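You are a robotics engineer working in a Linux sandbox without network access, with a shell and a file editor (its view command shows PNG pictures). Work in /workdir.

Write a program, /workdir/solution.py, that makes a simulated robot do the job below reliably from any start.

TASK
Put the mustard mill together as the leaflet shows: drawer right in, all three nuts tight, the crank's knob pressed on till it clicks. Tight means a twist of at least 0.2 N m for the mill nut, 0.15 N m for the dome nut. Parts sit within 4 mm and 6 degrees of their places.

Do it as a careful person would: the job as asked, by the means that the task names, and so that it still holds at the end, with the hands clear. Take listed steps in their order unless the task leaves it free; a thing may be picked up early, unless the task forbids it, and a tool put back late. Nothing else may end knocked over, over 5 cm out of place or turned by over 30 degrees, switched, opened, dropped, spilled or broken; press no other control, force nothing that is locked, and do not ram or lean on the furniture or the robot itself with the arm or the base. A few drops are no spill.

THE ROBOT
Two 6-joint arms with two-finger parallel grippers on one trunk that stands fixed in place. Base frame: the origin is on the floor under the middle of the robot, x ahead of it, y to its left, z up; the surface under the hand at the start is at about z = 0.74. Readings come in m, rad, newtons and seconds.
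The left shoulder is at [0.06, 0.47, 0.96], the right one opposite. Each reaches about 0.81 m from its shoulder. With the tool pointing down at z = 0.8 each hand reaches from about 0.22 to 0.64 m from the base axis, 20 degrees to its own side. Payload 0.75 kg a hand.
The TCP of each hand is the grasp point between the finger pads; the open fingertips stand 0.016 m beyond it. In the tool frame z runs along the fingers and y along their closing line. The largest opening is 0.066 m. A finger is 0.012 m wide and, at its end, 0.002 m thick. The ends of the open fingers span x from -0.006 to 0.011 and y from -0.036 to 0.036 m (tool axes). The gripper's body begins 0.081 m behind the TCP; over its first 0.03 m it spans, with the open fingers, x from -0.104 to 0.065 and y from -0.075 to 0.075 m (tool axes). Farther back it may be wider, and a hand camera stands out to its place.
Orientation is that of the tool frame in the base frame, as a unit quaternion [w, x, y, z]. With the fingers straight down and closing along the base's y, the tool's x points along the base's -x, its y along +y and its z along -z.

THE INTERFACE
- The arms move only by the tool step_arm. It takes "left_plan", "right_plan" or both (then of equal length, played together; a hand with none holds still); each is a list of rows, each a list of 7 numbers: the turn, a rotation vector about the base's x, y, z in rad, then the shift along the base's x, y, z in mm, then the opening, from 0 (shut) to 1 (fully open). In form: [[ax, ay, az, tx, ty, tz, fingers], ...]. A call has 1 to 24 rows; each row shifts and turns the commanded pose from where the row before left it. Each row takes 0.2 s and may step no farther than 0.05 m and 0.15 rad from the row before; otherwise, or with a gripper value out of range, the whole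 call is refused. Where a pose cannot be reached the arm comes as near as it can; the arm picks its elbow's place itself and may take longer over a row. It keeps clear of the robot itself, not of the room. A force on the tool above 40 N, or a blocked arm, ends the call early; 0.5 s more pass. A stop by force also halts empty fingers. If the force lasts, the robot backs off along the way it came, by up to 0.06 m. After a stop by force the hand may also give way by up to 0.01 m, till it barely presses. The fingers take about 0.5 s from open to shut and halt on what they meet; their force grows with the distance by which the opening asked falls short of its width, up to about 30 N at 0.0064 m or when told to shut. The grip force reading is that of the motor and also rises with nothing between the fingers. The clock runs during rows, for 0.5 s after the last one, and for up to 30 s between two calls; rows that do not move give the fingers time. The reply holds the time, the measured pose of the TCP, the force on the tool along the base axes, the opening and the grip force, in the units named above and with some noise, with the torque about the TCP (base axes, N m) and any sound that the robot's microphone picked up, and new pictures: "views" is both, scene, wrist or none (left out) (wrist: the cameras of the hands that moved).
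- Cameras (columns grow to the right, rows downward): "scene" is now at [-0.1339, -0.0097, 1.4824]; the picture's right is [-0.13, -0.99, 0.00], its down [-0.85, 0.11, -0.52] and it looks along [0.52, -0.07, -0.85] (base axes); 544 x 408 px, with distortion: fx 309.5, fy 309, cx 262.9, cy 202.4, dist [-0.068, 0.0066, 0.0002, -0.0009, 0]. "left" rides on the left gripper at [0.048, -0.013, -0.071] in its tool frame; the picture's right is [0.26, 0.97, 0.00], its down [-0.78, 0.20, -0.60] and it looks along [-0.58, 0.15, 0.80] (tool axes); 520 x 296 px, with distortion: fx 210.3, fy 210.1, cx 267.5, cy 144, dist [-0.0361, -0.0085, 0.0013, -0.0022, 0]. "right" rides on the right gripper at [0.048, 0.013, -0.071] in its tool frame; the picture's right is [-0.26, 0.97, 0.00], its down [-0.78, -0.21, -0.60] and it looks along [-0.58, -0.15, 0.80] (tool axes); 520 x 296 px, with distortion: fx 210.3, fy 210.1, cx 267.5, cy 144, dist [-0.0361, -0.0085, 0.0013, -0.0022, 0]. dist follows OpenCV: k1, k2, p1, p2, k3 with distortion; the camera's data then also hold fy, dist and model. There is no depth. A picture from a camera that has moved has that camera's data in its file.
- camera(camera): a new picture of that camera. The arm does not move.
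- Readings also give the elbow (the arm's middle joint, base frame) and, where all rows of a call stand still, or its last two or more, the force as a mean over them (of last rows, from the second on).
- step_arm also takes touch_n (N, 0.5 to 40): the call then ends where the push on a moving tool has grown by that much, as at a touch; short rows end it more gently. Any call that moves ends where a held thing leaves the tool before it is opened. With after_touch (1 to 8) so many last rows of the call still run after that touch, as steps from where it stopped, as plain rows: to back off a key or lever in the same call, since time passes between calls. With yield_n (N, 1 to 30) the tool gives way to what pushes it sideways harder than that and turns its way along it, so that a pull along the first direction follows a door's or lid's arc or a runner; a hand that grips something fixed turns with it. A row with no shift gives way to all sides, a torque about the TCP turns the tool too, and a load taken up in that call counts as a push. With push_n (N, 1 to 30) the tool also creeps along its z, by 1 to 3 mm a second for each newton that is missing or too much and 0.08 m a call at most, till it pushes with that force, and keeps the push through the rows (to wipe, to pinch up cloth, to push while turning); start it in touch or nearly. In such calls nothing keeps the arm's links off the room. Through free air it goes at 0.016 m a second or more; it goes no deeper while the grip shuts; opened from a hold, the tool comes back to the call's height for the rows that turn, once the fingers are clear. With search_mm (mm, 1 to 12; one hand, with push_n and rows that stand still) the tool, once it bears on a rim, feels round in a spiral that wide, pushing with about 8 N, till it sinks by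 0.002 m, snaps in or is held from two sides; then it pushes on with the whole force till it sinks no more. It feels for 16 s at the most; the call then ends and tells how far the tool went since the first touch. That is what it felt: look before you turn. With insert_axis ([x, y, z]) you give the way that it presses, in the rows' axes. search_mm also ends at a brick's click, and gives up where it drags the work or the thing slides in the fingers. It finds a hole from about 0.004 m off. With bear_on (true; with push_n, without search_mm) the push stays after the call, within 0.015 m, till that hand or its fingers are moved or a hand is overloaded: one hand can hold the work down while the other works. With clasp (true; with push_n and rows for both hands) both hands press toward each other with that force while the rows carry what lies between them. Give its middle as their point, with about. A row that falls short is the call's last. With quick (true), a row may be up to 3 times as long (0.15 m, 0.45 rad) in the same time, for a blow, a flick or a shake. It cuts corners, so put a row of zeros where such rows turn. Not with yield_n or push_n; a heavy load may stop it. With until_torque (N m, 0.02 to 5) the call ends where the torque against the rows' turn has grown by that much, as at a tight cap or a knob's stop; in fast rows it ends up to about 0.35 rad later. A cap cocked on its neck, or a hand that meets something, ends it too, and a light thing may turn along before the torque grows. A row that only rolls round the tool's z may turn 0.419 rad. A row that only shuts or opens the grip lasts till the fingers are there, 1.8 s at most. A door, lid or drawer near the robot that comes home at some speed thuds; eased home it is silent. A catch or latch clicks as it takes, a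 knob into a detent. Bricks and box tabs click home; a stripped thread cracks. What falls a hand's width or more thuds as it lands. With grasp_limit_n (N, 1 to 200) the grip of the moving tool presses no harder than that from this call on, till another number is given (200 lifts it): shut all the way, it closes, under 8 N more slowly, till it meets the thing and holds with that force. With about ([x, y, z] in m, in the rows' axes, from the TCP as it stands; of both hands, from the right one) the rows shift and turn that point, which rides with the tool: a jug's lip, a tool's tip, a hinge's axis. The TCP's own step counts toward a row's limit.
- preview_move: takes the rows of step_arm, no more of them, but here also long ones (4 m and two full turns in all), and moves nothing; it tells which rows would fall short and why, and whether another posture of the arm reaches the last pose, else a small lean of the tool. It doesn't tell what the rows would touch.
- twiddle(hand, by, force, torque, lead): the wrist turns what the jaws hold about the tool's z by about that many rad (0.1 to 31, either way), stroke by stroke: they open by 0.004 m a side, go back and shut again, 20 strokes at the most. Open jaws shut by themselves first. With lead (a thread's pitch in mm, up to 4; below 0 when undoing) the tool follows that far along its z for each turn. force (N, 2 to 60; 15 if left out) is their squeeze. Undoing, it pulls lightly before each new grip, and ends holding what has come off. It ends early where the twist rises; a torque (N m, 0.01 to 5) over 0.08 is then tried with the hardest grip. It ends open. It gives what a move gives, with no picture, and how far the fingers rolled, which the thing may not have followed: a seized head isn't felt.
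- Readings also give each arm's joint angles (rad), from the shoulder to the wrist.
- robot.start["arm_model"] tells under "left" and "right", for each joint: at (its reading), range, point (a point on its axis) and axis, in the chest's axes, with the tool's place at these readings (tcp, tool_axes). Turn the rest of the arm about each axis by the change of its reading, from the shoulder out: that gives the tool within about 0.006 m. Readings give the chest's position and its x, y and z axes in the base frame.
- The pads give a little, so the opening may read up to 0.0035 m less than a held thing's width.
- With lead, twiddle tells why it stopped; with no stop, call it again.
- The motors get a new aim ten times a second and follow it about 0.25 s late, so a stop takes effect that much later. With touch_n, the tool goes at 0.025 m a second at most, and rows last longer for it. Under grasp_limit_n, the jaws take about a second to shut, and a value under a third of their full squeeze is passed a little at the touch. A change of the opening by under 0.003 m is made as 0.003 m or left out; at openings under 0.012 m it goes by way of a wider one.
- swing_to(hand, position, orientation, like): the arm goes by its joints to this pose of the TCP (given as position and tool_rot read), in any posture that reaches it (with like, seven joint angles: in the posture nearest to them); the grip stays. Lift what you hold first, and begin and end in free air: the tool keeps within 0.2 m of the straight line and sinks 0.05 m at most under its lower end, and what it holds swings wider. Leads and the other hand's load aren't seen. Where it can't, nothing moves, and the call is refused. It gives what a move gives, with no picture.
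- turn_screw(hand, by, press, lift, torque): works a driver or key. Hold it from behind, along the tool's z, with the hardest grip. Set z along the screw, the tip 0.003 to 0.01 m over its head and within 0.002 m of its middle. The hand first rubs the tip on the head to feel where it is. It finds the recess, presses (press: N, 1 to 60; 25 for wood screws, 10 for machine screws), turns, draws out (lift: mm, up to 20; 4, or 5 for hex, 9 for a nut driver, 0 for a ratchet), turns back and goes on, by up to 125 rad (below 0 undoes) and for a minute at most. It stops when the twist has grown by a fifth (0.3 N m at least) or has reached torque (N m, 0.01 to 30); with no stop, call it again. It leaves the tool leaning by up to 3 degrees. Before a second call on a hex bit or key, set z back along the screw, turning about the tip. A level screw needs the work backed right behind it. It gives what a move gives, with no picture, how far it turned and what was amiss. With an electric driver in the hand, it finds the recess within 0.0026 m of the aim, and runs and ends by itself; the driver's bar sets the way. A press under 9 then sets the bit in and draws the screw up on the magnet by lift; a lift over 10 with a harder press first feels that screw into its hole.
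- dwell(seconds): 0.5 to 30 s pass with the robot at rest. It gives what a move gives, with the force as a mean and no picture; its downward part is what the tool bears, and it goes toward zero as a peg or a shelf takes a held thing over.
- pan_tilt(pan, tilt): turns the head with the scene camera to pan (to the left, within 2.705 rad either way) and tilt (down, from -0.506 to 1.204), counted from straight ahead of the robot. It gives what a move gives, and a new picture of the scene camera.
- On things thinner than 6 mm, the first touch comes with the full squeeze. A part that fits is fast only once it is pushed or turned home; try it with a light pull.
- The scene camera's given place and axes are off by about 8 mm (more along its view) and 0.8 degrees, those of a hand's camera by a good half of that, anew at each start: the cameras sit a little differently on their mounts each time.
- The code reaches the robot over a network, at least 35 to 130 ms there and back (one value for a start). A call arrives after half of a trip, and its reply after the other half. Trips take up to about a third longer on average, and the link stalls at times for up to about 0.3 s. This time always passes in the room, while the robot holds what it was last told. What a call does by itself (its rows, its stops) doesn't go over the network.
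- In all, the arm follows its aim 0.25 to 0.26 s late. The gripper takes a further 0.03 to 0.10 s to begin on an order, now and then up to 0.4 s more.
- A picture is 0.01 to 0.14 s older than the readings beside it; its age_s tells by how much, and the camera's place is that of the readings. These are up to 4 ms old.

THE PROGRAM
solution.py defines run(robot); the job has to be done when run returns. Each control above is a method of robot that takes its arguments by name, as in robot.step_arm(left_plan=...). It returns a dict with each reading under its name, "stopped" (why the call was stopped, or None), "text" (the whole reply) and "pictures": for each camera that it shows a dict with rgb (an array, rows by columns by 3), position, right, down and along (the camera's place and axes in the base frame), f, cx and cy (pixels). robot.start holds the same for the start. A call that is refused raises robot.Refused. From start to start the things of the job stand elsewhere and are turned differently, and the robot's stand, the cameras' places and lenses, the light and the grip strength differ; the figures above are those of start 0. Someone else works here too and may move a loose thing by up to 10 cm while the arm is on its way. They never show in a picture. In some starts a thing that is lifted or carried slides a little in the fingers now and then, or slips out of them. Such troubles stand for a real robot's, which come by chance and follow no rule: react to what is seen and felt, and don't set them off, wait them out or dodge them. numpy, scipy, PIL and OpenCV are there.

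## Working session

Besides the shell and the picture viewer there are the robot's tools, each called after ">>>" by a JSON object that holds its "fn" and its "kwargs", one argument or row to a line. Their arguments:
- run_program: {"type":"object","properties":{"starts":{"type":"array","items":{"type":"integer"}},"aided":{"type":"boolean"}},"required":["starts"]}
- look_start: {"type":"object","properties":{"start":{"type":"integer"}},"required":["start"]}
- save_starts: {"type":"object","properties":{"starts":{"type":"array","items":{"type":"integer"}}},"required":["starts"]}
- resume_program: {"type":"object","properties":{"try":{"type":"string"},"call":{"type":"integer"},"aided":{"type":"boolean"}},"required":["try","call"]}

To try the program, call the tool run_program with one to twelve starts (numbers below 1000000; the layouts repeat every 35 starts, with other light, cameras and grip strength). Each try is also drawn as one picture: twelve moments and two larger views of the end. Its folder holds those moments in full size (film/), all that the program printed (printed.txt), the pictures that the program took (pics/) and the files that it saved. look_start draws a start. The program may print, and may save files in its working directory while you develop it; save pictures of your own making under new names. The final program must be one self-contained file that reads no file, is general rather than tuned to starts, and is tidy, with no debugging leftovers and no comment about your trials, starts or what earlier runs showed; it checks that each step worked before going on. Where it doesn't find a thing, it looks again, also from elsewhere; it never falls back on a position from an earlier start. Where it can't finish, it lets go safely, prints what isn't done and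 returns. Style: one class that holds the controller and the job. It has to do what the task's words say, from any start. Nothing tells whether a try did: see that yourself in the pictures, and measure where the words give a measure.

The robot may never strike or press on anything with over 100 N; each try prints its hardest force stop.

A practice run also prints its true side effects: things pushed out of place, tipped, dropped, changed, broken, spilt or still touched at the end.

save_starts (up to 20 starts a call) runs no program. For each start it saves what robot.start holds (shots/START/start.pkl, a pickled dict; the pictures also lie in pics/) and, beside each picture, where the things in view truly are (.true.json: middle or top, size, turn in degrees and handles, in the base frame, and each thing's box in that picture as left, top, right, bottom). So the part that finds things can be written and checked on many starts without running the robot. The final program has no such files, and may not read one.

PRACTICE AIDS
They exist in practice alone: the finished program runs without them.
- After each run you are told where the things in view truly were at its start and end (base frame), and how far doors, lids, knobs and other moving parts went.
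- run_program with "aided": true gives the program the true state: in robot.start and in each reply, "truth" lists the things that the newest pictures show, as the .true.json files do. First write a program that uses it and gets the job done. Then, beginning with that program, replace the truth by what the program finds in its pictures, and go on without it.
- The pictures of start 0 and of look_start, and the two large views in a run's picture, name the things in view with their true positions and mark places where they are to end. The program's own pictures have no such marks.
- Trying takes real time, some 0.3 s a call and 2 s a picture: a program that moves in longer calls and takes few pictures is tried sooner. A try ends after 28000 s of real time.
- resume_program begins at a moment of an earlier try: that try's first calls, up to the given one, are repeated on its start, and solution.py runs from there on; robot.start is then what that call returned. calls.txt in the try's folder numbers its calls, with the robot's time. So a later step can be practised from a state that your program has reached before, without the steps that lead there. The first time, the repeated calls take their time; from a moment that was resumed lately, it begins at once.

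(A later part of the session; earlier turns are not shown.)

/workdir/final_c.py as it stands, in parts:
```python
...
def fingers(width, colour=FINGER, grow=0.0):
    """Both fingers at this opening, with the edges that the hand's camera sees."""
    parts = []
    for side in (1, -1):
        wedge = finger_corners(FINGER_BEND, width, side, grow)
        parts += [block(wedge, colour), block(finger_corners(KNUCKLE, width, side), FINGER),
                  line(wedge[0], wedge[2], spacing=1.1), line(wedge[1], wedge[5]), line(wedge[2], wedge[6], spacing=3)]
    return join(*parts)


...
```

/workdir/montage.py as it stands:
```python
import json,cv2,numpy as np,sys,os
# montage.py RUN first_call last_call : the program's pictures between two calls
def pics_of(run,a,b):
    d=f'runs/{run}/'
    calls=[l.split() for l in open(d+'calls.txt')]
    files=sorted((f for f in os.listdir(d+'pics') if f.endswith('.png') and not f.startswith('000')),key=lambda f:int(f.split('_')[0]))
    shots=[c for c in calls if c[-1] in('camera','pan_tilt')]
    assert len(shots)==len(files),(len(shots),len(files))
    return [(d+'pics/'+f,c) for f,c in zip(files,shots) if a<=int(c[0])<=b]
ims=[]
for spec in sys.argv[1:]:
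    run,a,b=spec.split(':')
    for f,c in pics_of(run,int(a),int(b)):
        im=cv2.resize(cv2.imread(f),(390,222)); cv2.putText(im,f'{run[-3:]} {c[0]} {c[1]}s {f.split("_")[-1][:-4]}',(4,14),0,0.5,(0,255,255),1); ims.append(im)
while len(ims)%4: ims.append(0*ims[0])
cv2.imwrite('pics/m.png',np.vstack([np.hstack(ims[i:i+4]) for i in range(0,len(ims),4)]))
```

>>> {"fn": "run_program", "kwargs": {
  "starts": [168,172,147,150,151,156,159,160,161,165,167,143]
}}

```text
start 168: the program ran to its end; ended at 2260 s after 1341 calls; force stops 0; side effects: none; picture: runs/055_start168/film.png
truly, at the start (base frame, m): mill drawer middle [0.414, 0.133, 0.766], turned -90.0 degrees; grinding ring middle [0.393, 0.003, 0.761], turned 72.0 degrees; grinding cone middle [0.387, -0.076, 0.809], turned 68.0 degrees; brass hopper middle [0.59, 0.144, 0.773], turned 163.0 degrees; black pillar middle [0.576, -0.283, 0.777], turned 1.0 degrees; black pillar middle [0.627, -0.296, 0.777], turned -166.0 degrees; mill bridge middle [0.51, 0.273, 0.76], turned -90.0 degrees; red crank middle [0.434, 0.332, 0.764], turned -96.0 degrees; mill nut middle [0.535, -0.188, 0.755], turned -154.0 degrees; mill nut middle [0.537, -0.321, 0.755], turned 5.0 degrees; dome nut middle [0.381, -0.232, 0.757], turned 80.0 degrees; crank knob middle [0.472, -0.359, 0.761], turned -54.0 degrees; mill work board middle [0.49, -0.017, 0.752], turned -90.0 degrees; mill body middle [0.532, -0.017, 0.821], turned -90.0 degrees; mustard mill leaflet middle [0.789, -0.062, 0.873], turned -89.0 degrees
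truly, at the end (base frame, m): mill drawer middle [0.539, -0.013, 0.778], turned -86.0 degrees; grinding ring middle [0.564, -0.01, 0.82], turned 152.0 degrees; grinding cone middle [0.563, -0.01, 0.86], turned -100.0 degrees; brass hopper middle [0.564, -0.011, 0.84], turned -179.0 degrees; black pillar middle [0.566, -0.064, 0.844], turned 137.0 degrees; black pillar middle [0.559, 0.043, 0.844], turned -117.0 degrees; mill bridge middle [0.563, -0.01, 0.878], turned -87.0 degrees; red crank middle [0.565, -0.048, 0.914], turned -87.0 degrees; mill nut middle [0.559, 0.044, 0.89], turned -124.0 degrees; mill nut middle [0.566, -0.064, 0.89], turned 64.0 degrees; dome nut middle [0.563, -0.01, 0.921], turned 176.0 degrees; crank knob middle [0.567, -0.087, 0.928], turned -177.0 degrees
Trouble: the crank is not seen in the hand.
Trouble: the crank is not seen in the hand.
The mustard mill is put together.

start 172: the program ran to its end; ended at 2011 s after 1100 calls; force stops 0; side effects: none; picture: runs/055_start172/film.png
truly, at the start (base frame, m): mill drawer middle [0.314, 0.133, 0.766], turned -90.0 degrees; grinding ring middle [0.285, 0.029, 0.761], turned -179.0 degrees; grinding cone middle [0.433, -0.187, 0.809], turned 125.0 degrees; brass hopper middle [0.482, 0.2, 0.773], turned -5.0 degrees; black pillar middle [0.529, -0.215, 0.777], turned 72.0 degrees; black pillar middle [0.5, -0.298, 0.777], turned -58.0 degrees; mill bridge middle [0.41, 0.273, 0.76], turned -90.0 degrees; red crank middle [0.324, 0.277, 0.766], turned -146.0 degrees; mill nut middle [0.379, -0.227, 0.755], turned 80.0 degrees; mill nut middle [0.469, -0.337, 0.755], turned -172.0 degrees; dome nut middle [0.284, -0.255, 0.757], turned -109.0 degrees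; crank knob middle [0.345, -0.366, 0.761], turned 104.0 degrees; mill body middle [0.432, -0.017, 0.821], turned -90.0 degrees; mill work board middle [0.39, -0.017, 0.752], turned -90.0 degrees; mustard mill leaflet middle [0.699, -0.065, 0.873], turned -101.0 degrees
truly, at the end (base frame, m): mill drawer middle [0.437, -0.018, 0.778], turned -90.0 degrees; grinding ring middle [0.461, -0.017, 0.82], turned 77.0 degrees; grinding cone middle [0.461, -0.016, 0.86], turned -44.0 degrees; brass hopper middle [0.461, -0.018, 0.84], turned -98.0 degrees; black pillar middle [0.461, 0.037, 0.844], turned 162.0 degrees; black pillar middle [0.461, -0.071, 0.844], turned 75.0 degrees; mill bridge middle [0.461, -0.017, 0.878], turned 90.0 degrees; red crank middle [0.46, -0.055, 0.914], turned -92.0 degrees; mill nut middle [0.461, -0.071, 0.89], turned -179.0 degrees; mill nut middle [0.461, 0.037, 0.89], turned 141.0 degrees; dome nut middle [0.461, -0.017, 0.921], turned -80.0 degrees; crank knob middle [0.458, -0.095, 0.928], turned -146.0 degrees
The mustard mill is put together.

start 147: the program ran to its end; ended at 1949 s after 1127 calls; force stops 0; side effects: none; picture: runs/055_start147/film.png
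truly, at the start (base frame, m): mill drawer middle [0.371, 0.156, 0.766], turned 102.0 degrees; grinding ring middle [0.337, 0.015, 0.761], turned -114.0 degrees; grinding cone middle [0.499, -0.156, 0.809], turned -124.0 degrees; brass hopper middle [0.544, 0.16, 0.773], turned 115.0 degrees; black pillar middle [0.569, -0.169, 0.777], turned 162.0 degrees; black pillar middle [0.593, -0.279, 0.777], turned -24.0 degrees; mill bridge middle [0.46, 0.273, 0.76], turned -90.0 degrees; red crank middle [0.351, 0.325, 0.761], turned 33.0 degrees; mill nut middle [0.484, -0.257, 0.755], turned 169.0 degrees; mill nut middle [0.467, -0.365, 0.755], turned 131.0 degrees; dome nut middle [0.296, -0.227, 0.757], turned 114.0 degrees; crank knob middle [0.437, -0.304, 0.761], turned 6.0 degrees; mill work board middle [0.44, -0.017, 0.752], turned -90.0 degrees; mill body middle [0.482, -0.017, 0.821], turned -90.0 degrees
truly, at the end (base frame, m): mill drawer middle [0.486, -0.017, 0.778], turned -90.0 degrees; grinding ring middle [0.51, -0.016, 0.82], turned -132.0 degrees; grinding cone middle [0.51, -0.016, 0.86], turned -103.0 degrees; brass hopper middle [0.511, -0.017, 0.84], turned 162.0 degrees; black pillar middle [0.51, 0.037, 0.844], turned -77.0 degrees; black pillar middle [0.51, -0.071, 0.844], turned 9.0 degrees; mill bridge middle [0.51, -0.016, 0.878], turned -90.0 degrees; red crank middle [0.51, -0.054, 0.914], turned -90.0 degrees; mill nut middle [0.511, 0.037, 0.89], turned 174.0 degrees; mill nut middle [0.51, -0.071, 0.89], turned 53.0 degrees; dome nut middle [0.51, -0.016, 0.921], turned 144.0 degrees; crank knob middle [0.51, -0.094, 0.928], turned -120.0 degrees
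The mustard mill is put together.

start 150: the program ran to its end; ended at 2310 s after 1375 calls; force stops 0; side effects: none; picture: runs/055_start150/film.png
truly, at the start (base frame, m): mill drawer middle [0.414, 0.133, 0.766], turned -90.0 degrees; grinding ring middle [0.37, -0.011, 0.761], turned -110.0 degrees; grinding cone middle [0.435, -0.33, 0.809], turned 151.0 degrees; brass hopper middle [0.575, 0.148, 0.773], turned -90.0 degrees; black pillar middle [0.579, -0.213, 0.777], turned 37.0 degrees; black pillar middle [0.567, -0.274, 0.777], turned 3.0 degrees; mill bridge middle [0.51, 0.273, 0.76], turned -90.0 degrees; red crank middle [0.43, 0.24, 0.768], turned -45.0 degrees; mill nut middle [0.463, -0.232, 0.755], turned 103.0 degrees; mill nut middle [0.49, -0.328, 0.755], turned -124.0 degrees; dome nut middle [0.409, -0.231, 0.757], turned 6.0 degrees; crank knob middle [0.371, -0.338, 0.761], turned -32.0 degrees; mill work board middle [0.49, -0.017, 0.752], turned -90.0 degrees; mill body middle [0.532, -0.017, 0.821], turned -90.0 degrees
truly, at the end (base frame, m): mill drawer middle [0.536, -0.018, 0.778], turned -90.0 degrees; grinding ring middle [0.561, -0.017, 0.82], turned -114.0 degrees; grinding cone middle [0.56, -0.017, 0.86], turned 136.0 degrees; brass hopper middle [0.562, -0.017, 0.84], turned -140.0 degrees; black pillar middle [0.56, 0.037, 0.844], turned 164.0 degrees; black pillar middle [0.561, -0.071, 0.844], turned 14.0 degrees; mill bridge middle [0.561, -0.016, 0.878], turned -90.0 degrees; red crank middle [0.559, -0.055, 0.914], turned -92.0 degrees; mill nut middle [0.56, -0.071, 0.89], turned 159.0 degrees; mill nut middle [0.561, 0.037, 0.89], turned 122.0 degrees; dome nut middle [0.56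, -0.017, 0.921], turned 100.0 degrees; crank knob middle [0.558, -0.095, 0.928], turned -100.0 degrees
Trouble: the bridge does not go in.
Trouble: the mill nut 1 is not where it was.
The mustard mill is put together.

start 151: the program ran to its end; ended at 2155 s after 1274 calls; force stops 0; side effects: none; picture: runs/055_start151/film.png
truly, at the start (base frame, m): mill drawer middle [0.337, 0.054, 0.766], turned 175.0 degrees; grinding ring middle [0.33, -0.133, 0.761], turned -50.0 degrees; grinding cone middle [0.316, -0.386, 0.809], turned -79.0 degrees; brass hopper middle [0.548, 0.145, 0.773], turned -14.0 degrees; black pillar middle [0.718, -0.374, 0.769], turned 109.0 degrees; black pillar middle [0.572, -0.346, 0.777], turned -26.0 degrees; mill bridge middle [0.46, 0.173, 0.76], turned -90.0 degrees; red crank middle [0.338, 0.214, 0.765], turned -16.0 degrees; mill nut middle [0.46, -0.303, 0.755], turned 176.0 degrees; mill nut middle [0.49, -0.453, 0.755], turned 43.0 degrees; dome nut middle [0.368, -0.396, 0.757], turned 155.0 degrees; crank knob middle [0.304, -0.447, 0.761], turned -12.0 degrees; mill body middle [0.482, -0.117, 0.821], turned -90.0 degrees; mill work board middle [0.44, -0.117, 0.752], turned -90.0 degrees
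truly, at the end (base frame, m): mill drawer middle [0.487, -0.116, 0.778], turned -90.0 degrees; grinding ring middle [0.51, -0.116, 0.82], turned 159.0 degrees; grinding cone middle [0.51, -0.116, 0.86], turned 16.0 degrees; brass hopper middle [0.511, -0.116, 0.84], turned -73.0 degrees; black pillar middle [0.511, -0.062, 0.844], turned -163.0 degrees; black pillar middle [0.511, -0.17, 0.844], turned 5.0 degrees; mill bridge middle [0.511, -0.117, 0.878], turned -91.0 degrees; red crank middle [0.509, -0.155, 0.914], turned -92.0 degrees; mill nut middle [0.511, -0.062, 0.89], turned 84.0 degrees; mill nut middle [0.511, -0.17, 0.89], turned 134.0 degrees; dome nut middle [0.51, -0.116, 0.921], turned 31.0 degrees; crank knob middle [0.508, -0.194, 0.928], turned -170.0 degrees
The mustard mill is put together.

start 156: the program ran to its end; ended at 2314 s after 1280 calls; force stops 0; side effects: none; picture: runs/055_start156/film.png
truly, at the start (base frame, m): mill drawer middle [0.321, 0.022, 0.766], turned 172.0 degrees; grinding ring middle [0.341, -0.227, 0.761], turned -150.0 degrees; grinding cone middle [0.448, -0.474, 0.809], turned -179.0 degrees; brass hopper middle [0.557, 0.138, 0.773], turned 18.0 degrees; black pillar middle [0.52, -0.307, 0.777], turned 71.0 degrees; black pillar middle [0.583, -0.442, 0.777], turned 22.0 degrees; mill bridge middle [0.46, 0.123, 0.76], turned -90.0 degrees; red crank middle [0.356, 0.176, 0.761], turned 40.0 degrees; mill nut middle [0.406, -0.336, 0.755], turned -90.0 degrees; mill nut middle [0.473, -0.401, 0.755], turned 71.0 degrees; dome nut middle [0.373, -0.378, 0.757], turned 13.0 degrees; crank knob middle [0.31, -0.42, 0.761], turned 52.0 degrees; mill work board middle [0.44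, -0.167, 0.752], turned -90.0 degrees; mill body middle [0.482, -0.167, 0.821], turned -90.0 degrees
truly, at the end (base frame, m): mill drawer middle [0.486, -0.166, 0.778], turned -90.0 degrees; grinding ring middle [0.511, -0.166, 0.82], turned -103.0 degrees; grinding cone middle [0.511, -0.166, 0.86], turned 16.0 degrees; brass hopper middle [0.512, -0.166, 0.84], turned -38.0 degrees; black pillar middle [0.51, -0.113, 0.844], turned 91.0 degrees; black pillar middle [0.51, -0.22, 0.844], turned 116.0 degrees; mill bridge middle [0.511, -0.166, 0.878], turned -90.0 degrees; red crank middle [0.51, -0.205, 0.914], turned -91.0 degrees; mill nut middle [0.51, -0.113, 0.89], turned 57.0 degrees; mill nut middle [0.51, -0.221, 0.89], turned 55.0 degrees; dome nut middle [0.511, -0.166, 0.921], turned -117.0 degrees; crank knob middle [0.509, -0.244, 0.928], turned -137.0 degrees; steel tray middle [0.51, 0.605, 0.751], turned -90.0 degrees
Trouble: the left arm stopped in row 4 (left hand): the held thing left the tool; the commanded pose is now the measured one.
Trouble: the crank is not seen in the hand.
The mustard mill is put together.

start 159: the program ran to its end; ended at 2032 s after 1278 calls; force stops 0; side effects: none; picture: runs/055_start159/film.png
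truly, at the start (base frame, m): mill drawer middle [0.404, 0.17, 0.766], turned -11.0 degrees; grinding ring middle [0.387, 0.04, 0.761], turned -66.0 degrees; grinding cone middle [0.381, -0.158, 0.809], turned 11.0 degrees; brass hopper middle [0.575, 0.148, 0.773], turned -90.0 degrees; black pillar middle [0.617, -0.296, 0.777], turned 37.0 degrees; black pillar middle [0.568, -0.162, 0.777], turned 3.0 degrees; mill bridge middle [0.51, 0.273, 0.76], turned -90.0 degrees; red crank middle [0.412, 0.324, 0.765], turned 119.0 degrees; mill nut middle [0.554, -0.203, 0.755], turned 134.0 degrees; mill nut middle [0.503, -0.367, 0.755], turned -103.0 degrees; dome nut middle [0.359, -0.274, 0.757], turned 2.0 degrees; crank knob middle [0.404, -0.341, 0.761], turned 26.0 degrees; mill work board middle [0.49, -0.017, 0.752], turned -90.0 degrees; mill body middle [0.532, -0.017, 0.821], turned -90.0 degrees
truly, at the end (base frame, m): mill drawer middle [0.538, -0.016, 0.778], turned -90.0 degrees; grinding ring middle [0.562, -0.018, 0.82], turned -51.0 degrees; grinding cone middle [0.561, -0.016, 0.86], turned 17.0 degrees; brass hopper middle [0.562, -0.018, 0.84], turned -60.0 degrees; black pillar middle [0.562, -0.071, 0.844], turned 51.0 degrees; black pillar middle [0.561, 0.037, 0.844], turned 75.0 degrees; mill bridge middle [0.562, -0.017, 0.878], turned -89.0 degrees; red crank middle [0.561, -0.055, 0.914], turned -91.0 degrees; mill nut middle [0.562, 0.037, 0.89], turned 68.0 degrees; mill nut middle [0.562, -0.071, 0.89], turned -163.0 degrees; dome nut middle [0.561, -0.016, 0.921], turned 147.0 degrees; crank knob middle [0.561, -0.094, 0.928], turned -138.0 degrees
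The mustard mill is put together.

start 160: the program ran to its end; ended at 2518 s after 1310 calls; force stops 0; side effects: none; picture: runs/055_start160/film.png
truly, at the start (base frame, m): mill drawer middle [0.271, -0.023, 0.766], turned 93.0 degrees; grinding ring middle [0.221, -0.146, 0.761], turned 176.0 degrees; grinding cone middle [0.221, -0.272, 0.809], turned 109.0 degrees; brass hopper middle [0.437, 0.014, 0.773], turned 166.0 degrees; black pillar middle [0.457, -0.348, 0.777], turned 69.0 degrees; black pillar middle [0.48, -0.429, 0.777], turned 65.0 degrees; mill bridge middle [0.36, 0.123, 0.76], turned -90.0 degrees; red crank middle [0.292, 0.18, 0.765], turned -109.0 degrees; mill nut middle [0.391, -0.395, 0.755], turned -111.0 degrees; mill nut middle [0.383, -0.48, 0.755], turned -140.0 degrees; dome nut middle [0.307, -0.401, 0.757], turned 99.0 degrees; crank knob middle [0.269, -0.494, 0.761], turned -26.0 degrees; mill body middle [0.382, -0.167, 0.821], turned -90.0 degrees; mill work board middle [0.34, -0.167, 0.752], turned -90.0 degrees; mustard mill leaflet middle [0.637, -0.126, 0.873], turned -87.0 degrees
truly, at the end (base frame, m): mill drawer middle [0.386, -0.166, 0.778], turned -90.0 degrees; grinding ring middle [0.411, -0.166, 0.82], turned -4.0 degrees; grinding cone middle [0.411, -0.166, 0.86], turned -103.0 degrees; brass hopper middle [0.411, -0.166, 0.84], turned 122.0 degrees; black pillar middle [0.411, -0.221, 0.844], turned 143.0 degrees; black pillar middle [0.41, -0.113, 0.844], turned 155.0 degrees; mill bridge middle [0.411, -0.166, 0.878], turned -90.0 degrees; red crank middle [0.41, -0.204, 0.914], turned -91.0 degrees; mill nut middle [0.41, -0.112, 0.89], turned -88.0 degrees;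 mill nut middle [0.41, -0.22, 0.89], turned -111.0 degrees; dome nut middle [0.411, -0.166, 0.921], turned 83.0 degrees; crank knob middle [0.409, -0.244, 0.928], turned -121.0 degrees; steel tray middle [0.41, 0.605, 0.751], turned -90.0 degrees
Trouble: the hopper is not where it was.
Trouble: the crank is not seen in the hand.
Trouble: the crank is not seen in the hand.
The mustard mill is put together.

start 161: the program ran to its end; ended at 1674 s after 857 calls; force stops 0; side effects: none; picture: runs/055_start161/film.png
truly, at the start (base frame, m): mill drawer middle [0.421, 0.145, 0.766], turned 94.0 degrees; grinding ring middle [0.356, -0.012, 0.761], turned -81.0 degrees; grinding cone middle [0.554, -0.179, 0.809], turned -72.0 degrees; brass hopper middle [0.592, 0.211, 0.773], turned -68.0 degrees; black pillar middle [0.785, -0.283, 0.769], turned 69.0 degrees; black pillar middle [0.587, -0.119, 0.777], turned 165.0 degrees; mill bridge middle [0.51, 0.273, 0.76], turned -90.0 degrees; red crank middle [0.383, 0.303, 0.761], turned -116.0 degrees; mill nut middle [0.476, -0.19, 0.755], turned 82.0 degrees; mill nut middle [0.467, -0.311, 0.755], turned -31.0 degrees; dome nut middle [0.343, -0.251, 0.757], turned 166.0 degrees; crank knob middle [0.379, -0.3, 0.761], turned -73.0 degrees; mill work board middle [0.49, -0.017, 0.752], turned -90.0 degrees; mill body middle [0.532, -0.017, 0.821], turned -90.0 degrees
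truly, at the end (base frame, m): mill drawer middle [0.537, -0.016, 0.778], turned -90.0 degrees; grinding ring middle [0.562, -0.017, 0.82], turned -92.0 degrees; grinding cone middle [0.562, -0.016, 0.86], turned -131.0 degrees; brass hopper middle [0.562, -0.018, 0.84], turned -126.0 degrees; black pillar middle [0.561, 0.037, 0.844], turned 148.0 degrees; black pillar middle [0.561, -0.071, 0.844], turned 164.0 degrees; mill bridge middle [0.561, -0.017, 0.878], turned -91.0 degrees; red crank middle [0.383, 0.303, 0.761], turned -116.0 degrees; mill nut middle [0.561, -0.071, 0.89], turned 82.0 degrees; mill nut middle [0.464, -0.339, 0.761], turned -103.0 degrees; dome nut middle [0.344, -0.251, 0.757], turned 166.0 degrees; crank knob middle [0.379, -0.299, 0.761], turned -73.0 degrees
Trouble: the right arm stopped in row 5 (right hand): the held thing left the tool; the commanded pose is now the measured one.
Trouble: the mill nut 1 is not where it was.
Trouble: the mill nut 1 is not where it was.
Trouble: the mill nut 1 is not where it was.
Trouble: the mill nut 1 is not where it was.
Trouble: the mill nut 1 is not where it was.
Trouble: the mill nut 1 is not where it was.
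Trouble: the mill nut 1 is not where it was.
Trouble: the mill nut 1 is not where it was.
Trouble: the mill nut 1 is not where it was.
Stopped, as the trouble lasts. Not done: crank, knob, mill nut 1, dome nut.

start 165: the program ran to its end; ended at 2585 s after 1711 calls; force stops 0; side effects: none; picture: runs/055_start165/film.png
truly, at the start (base frame, m): mill drawer middle [0.414, 0.133, 0.766], turned -90.0 degrees; grinding ring middle [0.373, 0.037, 0.761], turned 154.0 degrees; grinding cone middle [0.442, -0.197, 0.809], turned -31.0 degrees; brass hopper middle [0.575, 0.148, 0.773], turned -90.0 degrees; black pillar middle [0.587, -0.21, 0.777], turned 72.0 degrees; black pillar middle [0.615, -0.165, 0.777], turned 91.0 degrees; mill bridge middle [0.51, 0.273, 0.76], turned -90.0 degrees; red crank middle [0.421, 0.222, 0.761], turned 26.0 degrees; mill nut middle [0.487, -0.266, 0.755], turned -47.0 degrees; mill nut middle [0.536, -0.297, 0.755], turned 177.0 degrees; dome nut middle [0.405, -0.138, 0.757], turned -21.0 degrees; crank knob middle [0.35, -0.28, 0.761], turned 59.0 degrees; mill work board middle [0.49, -0.017, 0.752], turned -90.0 degrees; mill body middle [0.532, -0.017, 0.821], turned -90.0 degrees
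truly, at the end (base frame, m): mill drawer middle [0.535, -0.019, 0.778], turned -89.0 degrees; grinding ring middle [0.56, -0.017, 0.82], turned -158.0 degrees; grinding cone middle [0.559, -0.018, 0.86], turned 18.0 degrees; brass hopper middle [0.56, -0.017, 0.84], turned -62.0 degrees; black pillar middle [0.56, -0.072, 0.844], turned 87.0 degrees; black pillar middle [0.559, 0.036, 0.844], turned 86.0 degrees; mill bridge middle [0.559, -0.018, 0.878], turned -90.0 degrees; red crank middle [0.559, -0.056, 0.914], turned -91.0 degrees; mill nut middle [0.559, -0.072, 0.89], turned 29.0 degrees; mill nut middle [0.559, 0.036, 0.89], turned 96.0 degrees; dome nut middle [0.559, -0.018, 0.921], turned -161.0 degrees; crank knob middle [0.558, -0.096, 0.928], turned -124.0 degrees
Trouble: the dome nut does not get tight.
The mustard mill is put together.

start 167: the program ran to its end; ended at 2081 s after 1250 calls; force stops 0; side effects: none; picture: runs/055_start167/film.png
truly, at the start (base frame, m): mill drawer middle [0.422, 0.139, 0.766], turned -2.0 degrees; grinding ring middle [0.386, 0.014, 0.761], turned -36.0 degrees; grinding cone middle [0.405, -0.069, 0.809], turned -31.0 degrees; brass hopper middle [0.598, 0.144, 0.773], turned -3.0 degrees; black pillar middle [0.639, -0.238, 0.777], turned -25.0 degrees; black pillar middle [0.602, -0.177, 0.777], turned 14.0 degrees; mill bridge middle [0.51, 0.273, 0.76], turned -90.0 degrees; red crank middle [0.351, 0.293, 0.761], turned -80.0 degrees; mill nut middle [0.552, -0.286, 0.755], turned -81.0 degrees; mill nut middle [0.582, -0.365, 0.755], turned 87.0 degrees; dome nut middle [0.411, -0.21, 0.757], turned 3.0 degrees; crank knob middle [0.381, -0.344, 0.761], turned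 18.0 degrees; mill work board middle [0.49, -0.017, 0.752], turned -90.0 degrees; mill body middle [0.532, -0.017, 0.821], turned -90.0 degrees
truly, at the end (base frame, m): mill drawer middle [0.537, -0.017, 0.778], turned -90.0 degrees; grinding ring middle [0.56, -0.017, 0.82], turned 47.0 degrees; grinding cone middle [0.561, -0.017, 0.86], turned -45.0 degrees; brass hopper middle [0.56, -0.017, 0.84], turned 24.0 degrees; black pillar middle [0.562, -0.072, 0.844], turned 7.0 degrees; black pillar middle [0.561, 0.036, 0.844], turned 55.0 degrees; mill bridge middle [0.562, -0.017, 0.878], turned -90.0 degrees; red crank middle [0.56, -0.056, 0.914], turned -92.0 degrees; mill nut middle [0.561, -0.072, 0.89], turned -40.0 degrees; mill nut middle [0.562, 0.036, 0.89], turned 22.0 degrees; dome nut middle [0.561, -0.017, 0.921], turned 63.0 degrees; crank knob middle [0.559, -0.095, 0.928], turned -120.0 degrees
The mustard mill is put together.

start 143: the program ran to its end; ended at 5434 s after 2264 calls; force stops 0; side effects: none; picture: runs/055_start143/film.png
truly, at the start (base frame, m): mill drawer middle [0.347, 0.088, 0.766], turned 49.0 degrees; grinding ring middle [0.316, -0.121, 0.761], turned 43.0 degrees; grinding cone middle [0.524, -0.384, 0.809], turned 52.0 degrees; brass hopper middle [0.551, 0.232, 0.773], turned -31.0 degrees; black pillar middle [0.563, -0.299, 0.777], turned 134.0 degrees; black pillar middle [0.667, -0.338, 0.769], turned 165.0 degrees; mill bridge middle [0.46, 0.223, 0.76], turned -90.0 degrees; red crank middle [0.356, 0.229, 0.765], turned 162.0 degrees; mill nut middle [0.417, -0.277, 0.755], turned 47.0 degrees; mill nut middle [0.398, -0.394, 0.755], turned -31.0 degrees; dome nut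 middle [0.365, -0.252, 0.757], turned 114.0 degrees; crank knob middle [0.295, -0.404, 0.761], turned 23.0 degrees; mill work board middle [0.44, -0.067, 0.752], turned -90.0 degrees; mill body middle [0.482, -0.067, 0.821], turned -90.0 degrees
truly, at the end (base frame, m): mill drawer middle [0.487, -0.067, 0.778], turned -90.0 degrees; grinding ring middle [0.511, -0.068, 0.82], turned -92.0 degrees; grinding cone middle [0.511, -0.068, 0.86], turned 84.0 degrees; brass hopper middle [0.511, -0.069, 0.84], turned -108.0 degrees; black pillar middle [0.512, -0.122, 0.844], turned -109.0 degrees; black pillar middle [0.511, -0.013, 0.844], turned -61.0 degrees; mill bridge middle [0.511, -0.067, 0.878], turned -89.0 degrees; red crank middle [0.478, -0.044, 0.907], turned 144.0 degrees; mill nut middle [0.511, -0.121, 0.89], turned 77.0 degrees; mill nut middle [0.511, -0.013, 0.89], turned 99.0 degrees; dome nut middle [0.365, -0.252, 0.757], turned 114.0 degrees; crank knob middle [0.297, -0.403, 0.761], turned 23.0 degrees
Trouble: the left arm stopped in row 13 (left hand): the held thing left the tool; the commanded pose is now the measured one.
Trouble: the crank is not where it was.
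Trouble: the right arm stopped in row 15 (right hand): the held thing left the tool; the commanded pose is now the measured one.
Trouble: the crank cannot be found.
Trouble: the crank cannot be found.
Trouble: the crank cannot be found.
Trouble: the crank cannot be found.
Trouble: the crank cannot be found.
Trouble: the crank cannot be found.
Trouble: the crank cannot be found.
Trouble: the crank cannot be found.
Stopped, as the trouble lasts. Not done: crank, knob, dome nut.
```

```bash
cd /workdir; for s in 161 143; do grep -E "dwell" runs/055_start$s/calls.txt | awk '{printf "%s@%s ", $1,$2}'; echo; done
```

```text
400@764.0 422@813.5 448@878.7 697@1305.5 722@1361.3 746@1415.2 768@1467.4 789@1516.9 812@1573.1 850@1662.4 
329@697.5 841@1629.2 919@1774.1 1092@2246.4 1259@2700.0 1434@3179.3 1600@3635.8 1770@4090.2 1933@4534.8 2097@4988.7 2259@5425.6 
```

View /workdir/runs/055_start161/film.png

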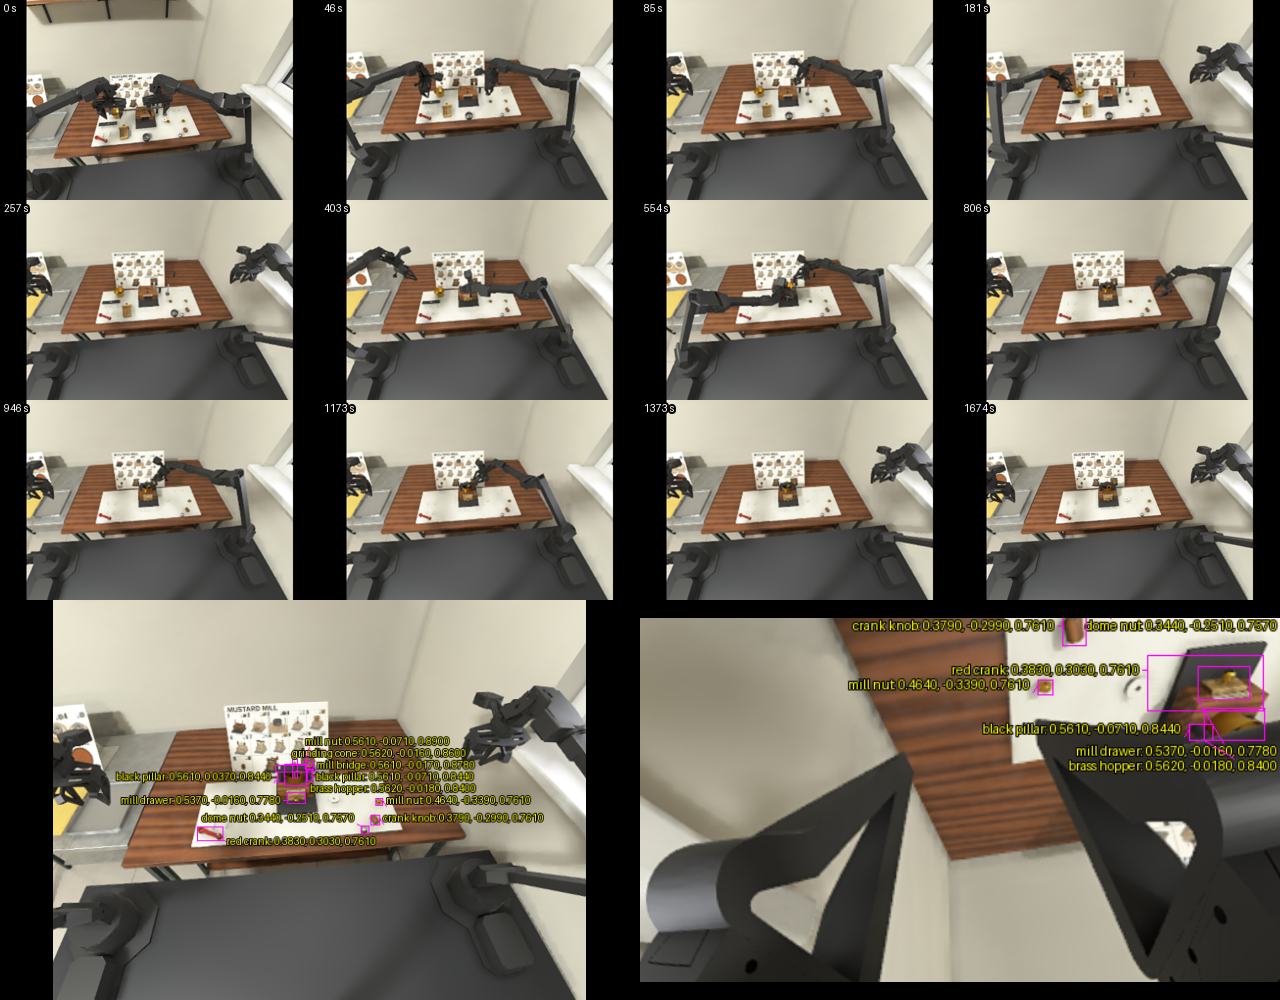

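View /workdir/runs/055_start143/film.png

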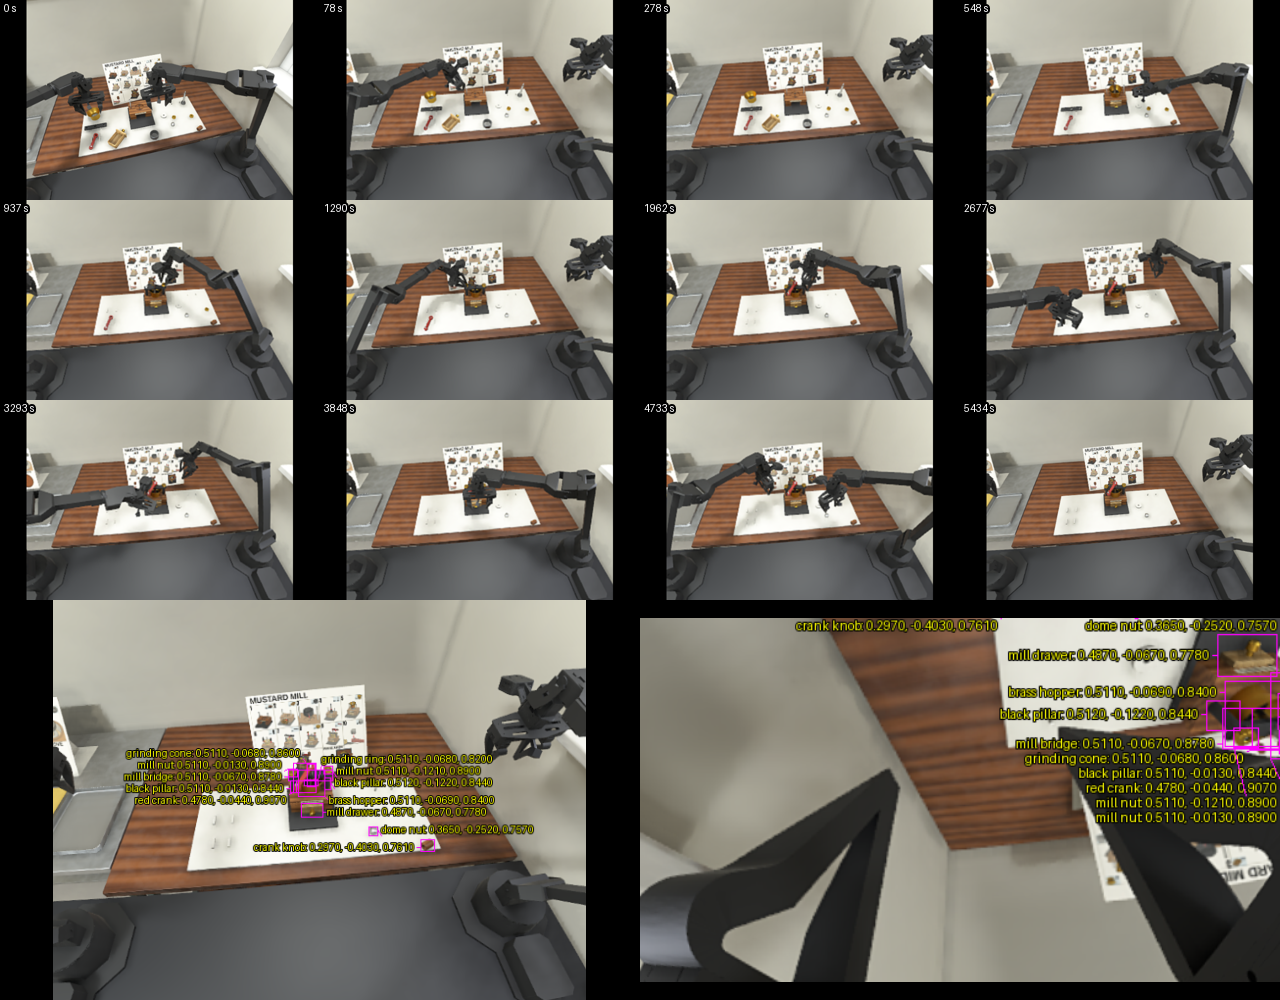

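```bash
cd /workdir && python3 montage.py 055_start143:790:935 && sed -n '800,925p' runs/055_start143/calls.txt | tr '\n' ';' | sed 's/ s step_arm//g; s/ s camera/c/g'
```

```text
800 1577.1;801 1578.2;802 1579.2;803 1580.3;804 1581.3;805 1582.4;806 1583.4;807 1584.5;808 1585.5;809 1587.4;810 1587.5c;811 1591.7;812 1591.9c;813 1593.1;814 1594.1;815 1595.2;816 1596.2;817 1597.3;818 1598.3;819 1599.4;820 1600.5;821 1601.5;822 1603.2;823 1603.3c;824 1607.0;825 1607.1c;826 1608.2;827 1609.3;828 1610.5;829 1611.6;830 1612.6;831 1613.7;832 1614.7;833 1616.6;834 1616.8c;835 1618.4;836 1620.8;837 1625.4;838 1625.5c;839 1627.3;840 1627.5c;841 1629.2 s dwell;842 1630.2;843 1632.7;844 1633.6 s swing_to;845 1638.3;846 1639.2 s swing_to;847 1640.0 s swing_to;848 1640.9 s swing_to;849 1645.8;850 1645.9c;851 1650.9;852 1651.0c;853 1653.7;854 1653.8c;855 1658.9;856 1659.0c;857 1666.5;858 1666.6c;859 1671.7;860 1671.8c;861 1679.1;862 1683.4;863 1683.5c;864 1685.3;865 1686.1;866 1687.2;867 1687.3c;868 1688.7;869 1689.5;870 1690.4;871 1691.4;872 1692.5;873 1694.1;874 1694.3c;875 1699.4;876 1699.5c;877 1701.2;878 1702.2;879 1704.0;880 1706.5;881 1706.7c;882 1712.2;883 1715.5;884 1719.0;885 1722.5;886 1722.6c;887 1725.4;888 1726.2;889 1727.1;890 1727.2c;891 1729.2;892 1730.1;893 1731.0;894 1731.8;895 1732.7;896 1734.4;897 1736.1;898 1736.2c;899 1741.0;900 1745.3;901 1748.9;902 1752.4;903 1752.6c;904 1753.0c;905 1753.5c;906 1755.3;907 1755.4c;908 1756.7;909 1757.6;910 1759.0;911 1759.2c;912 1760.5;913 1760.6c;914 1762.0;915 1762.8;916 1764.5;917 1768.6;918 1772.5;919 1774.1 s dwell;920 1775.0 s swing_to;921 1778.5;922 1782.0;923 1782.8 s swing_to;924 1783.9;925 1786.3;
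```

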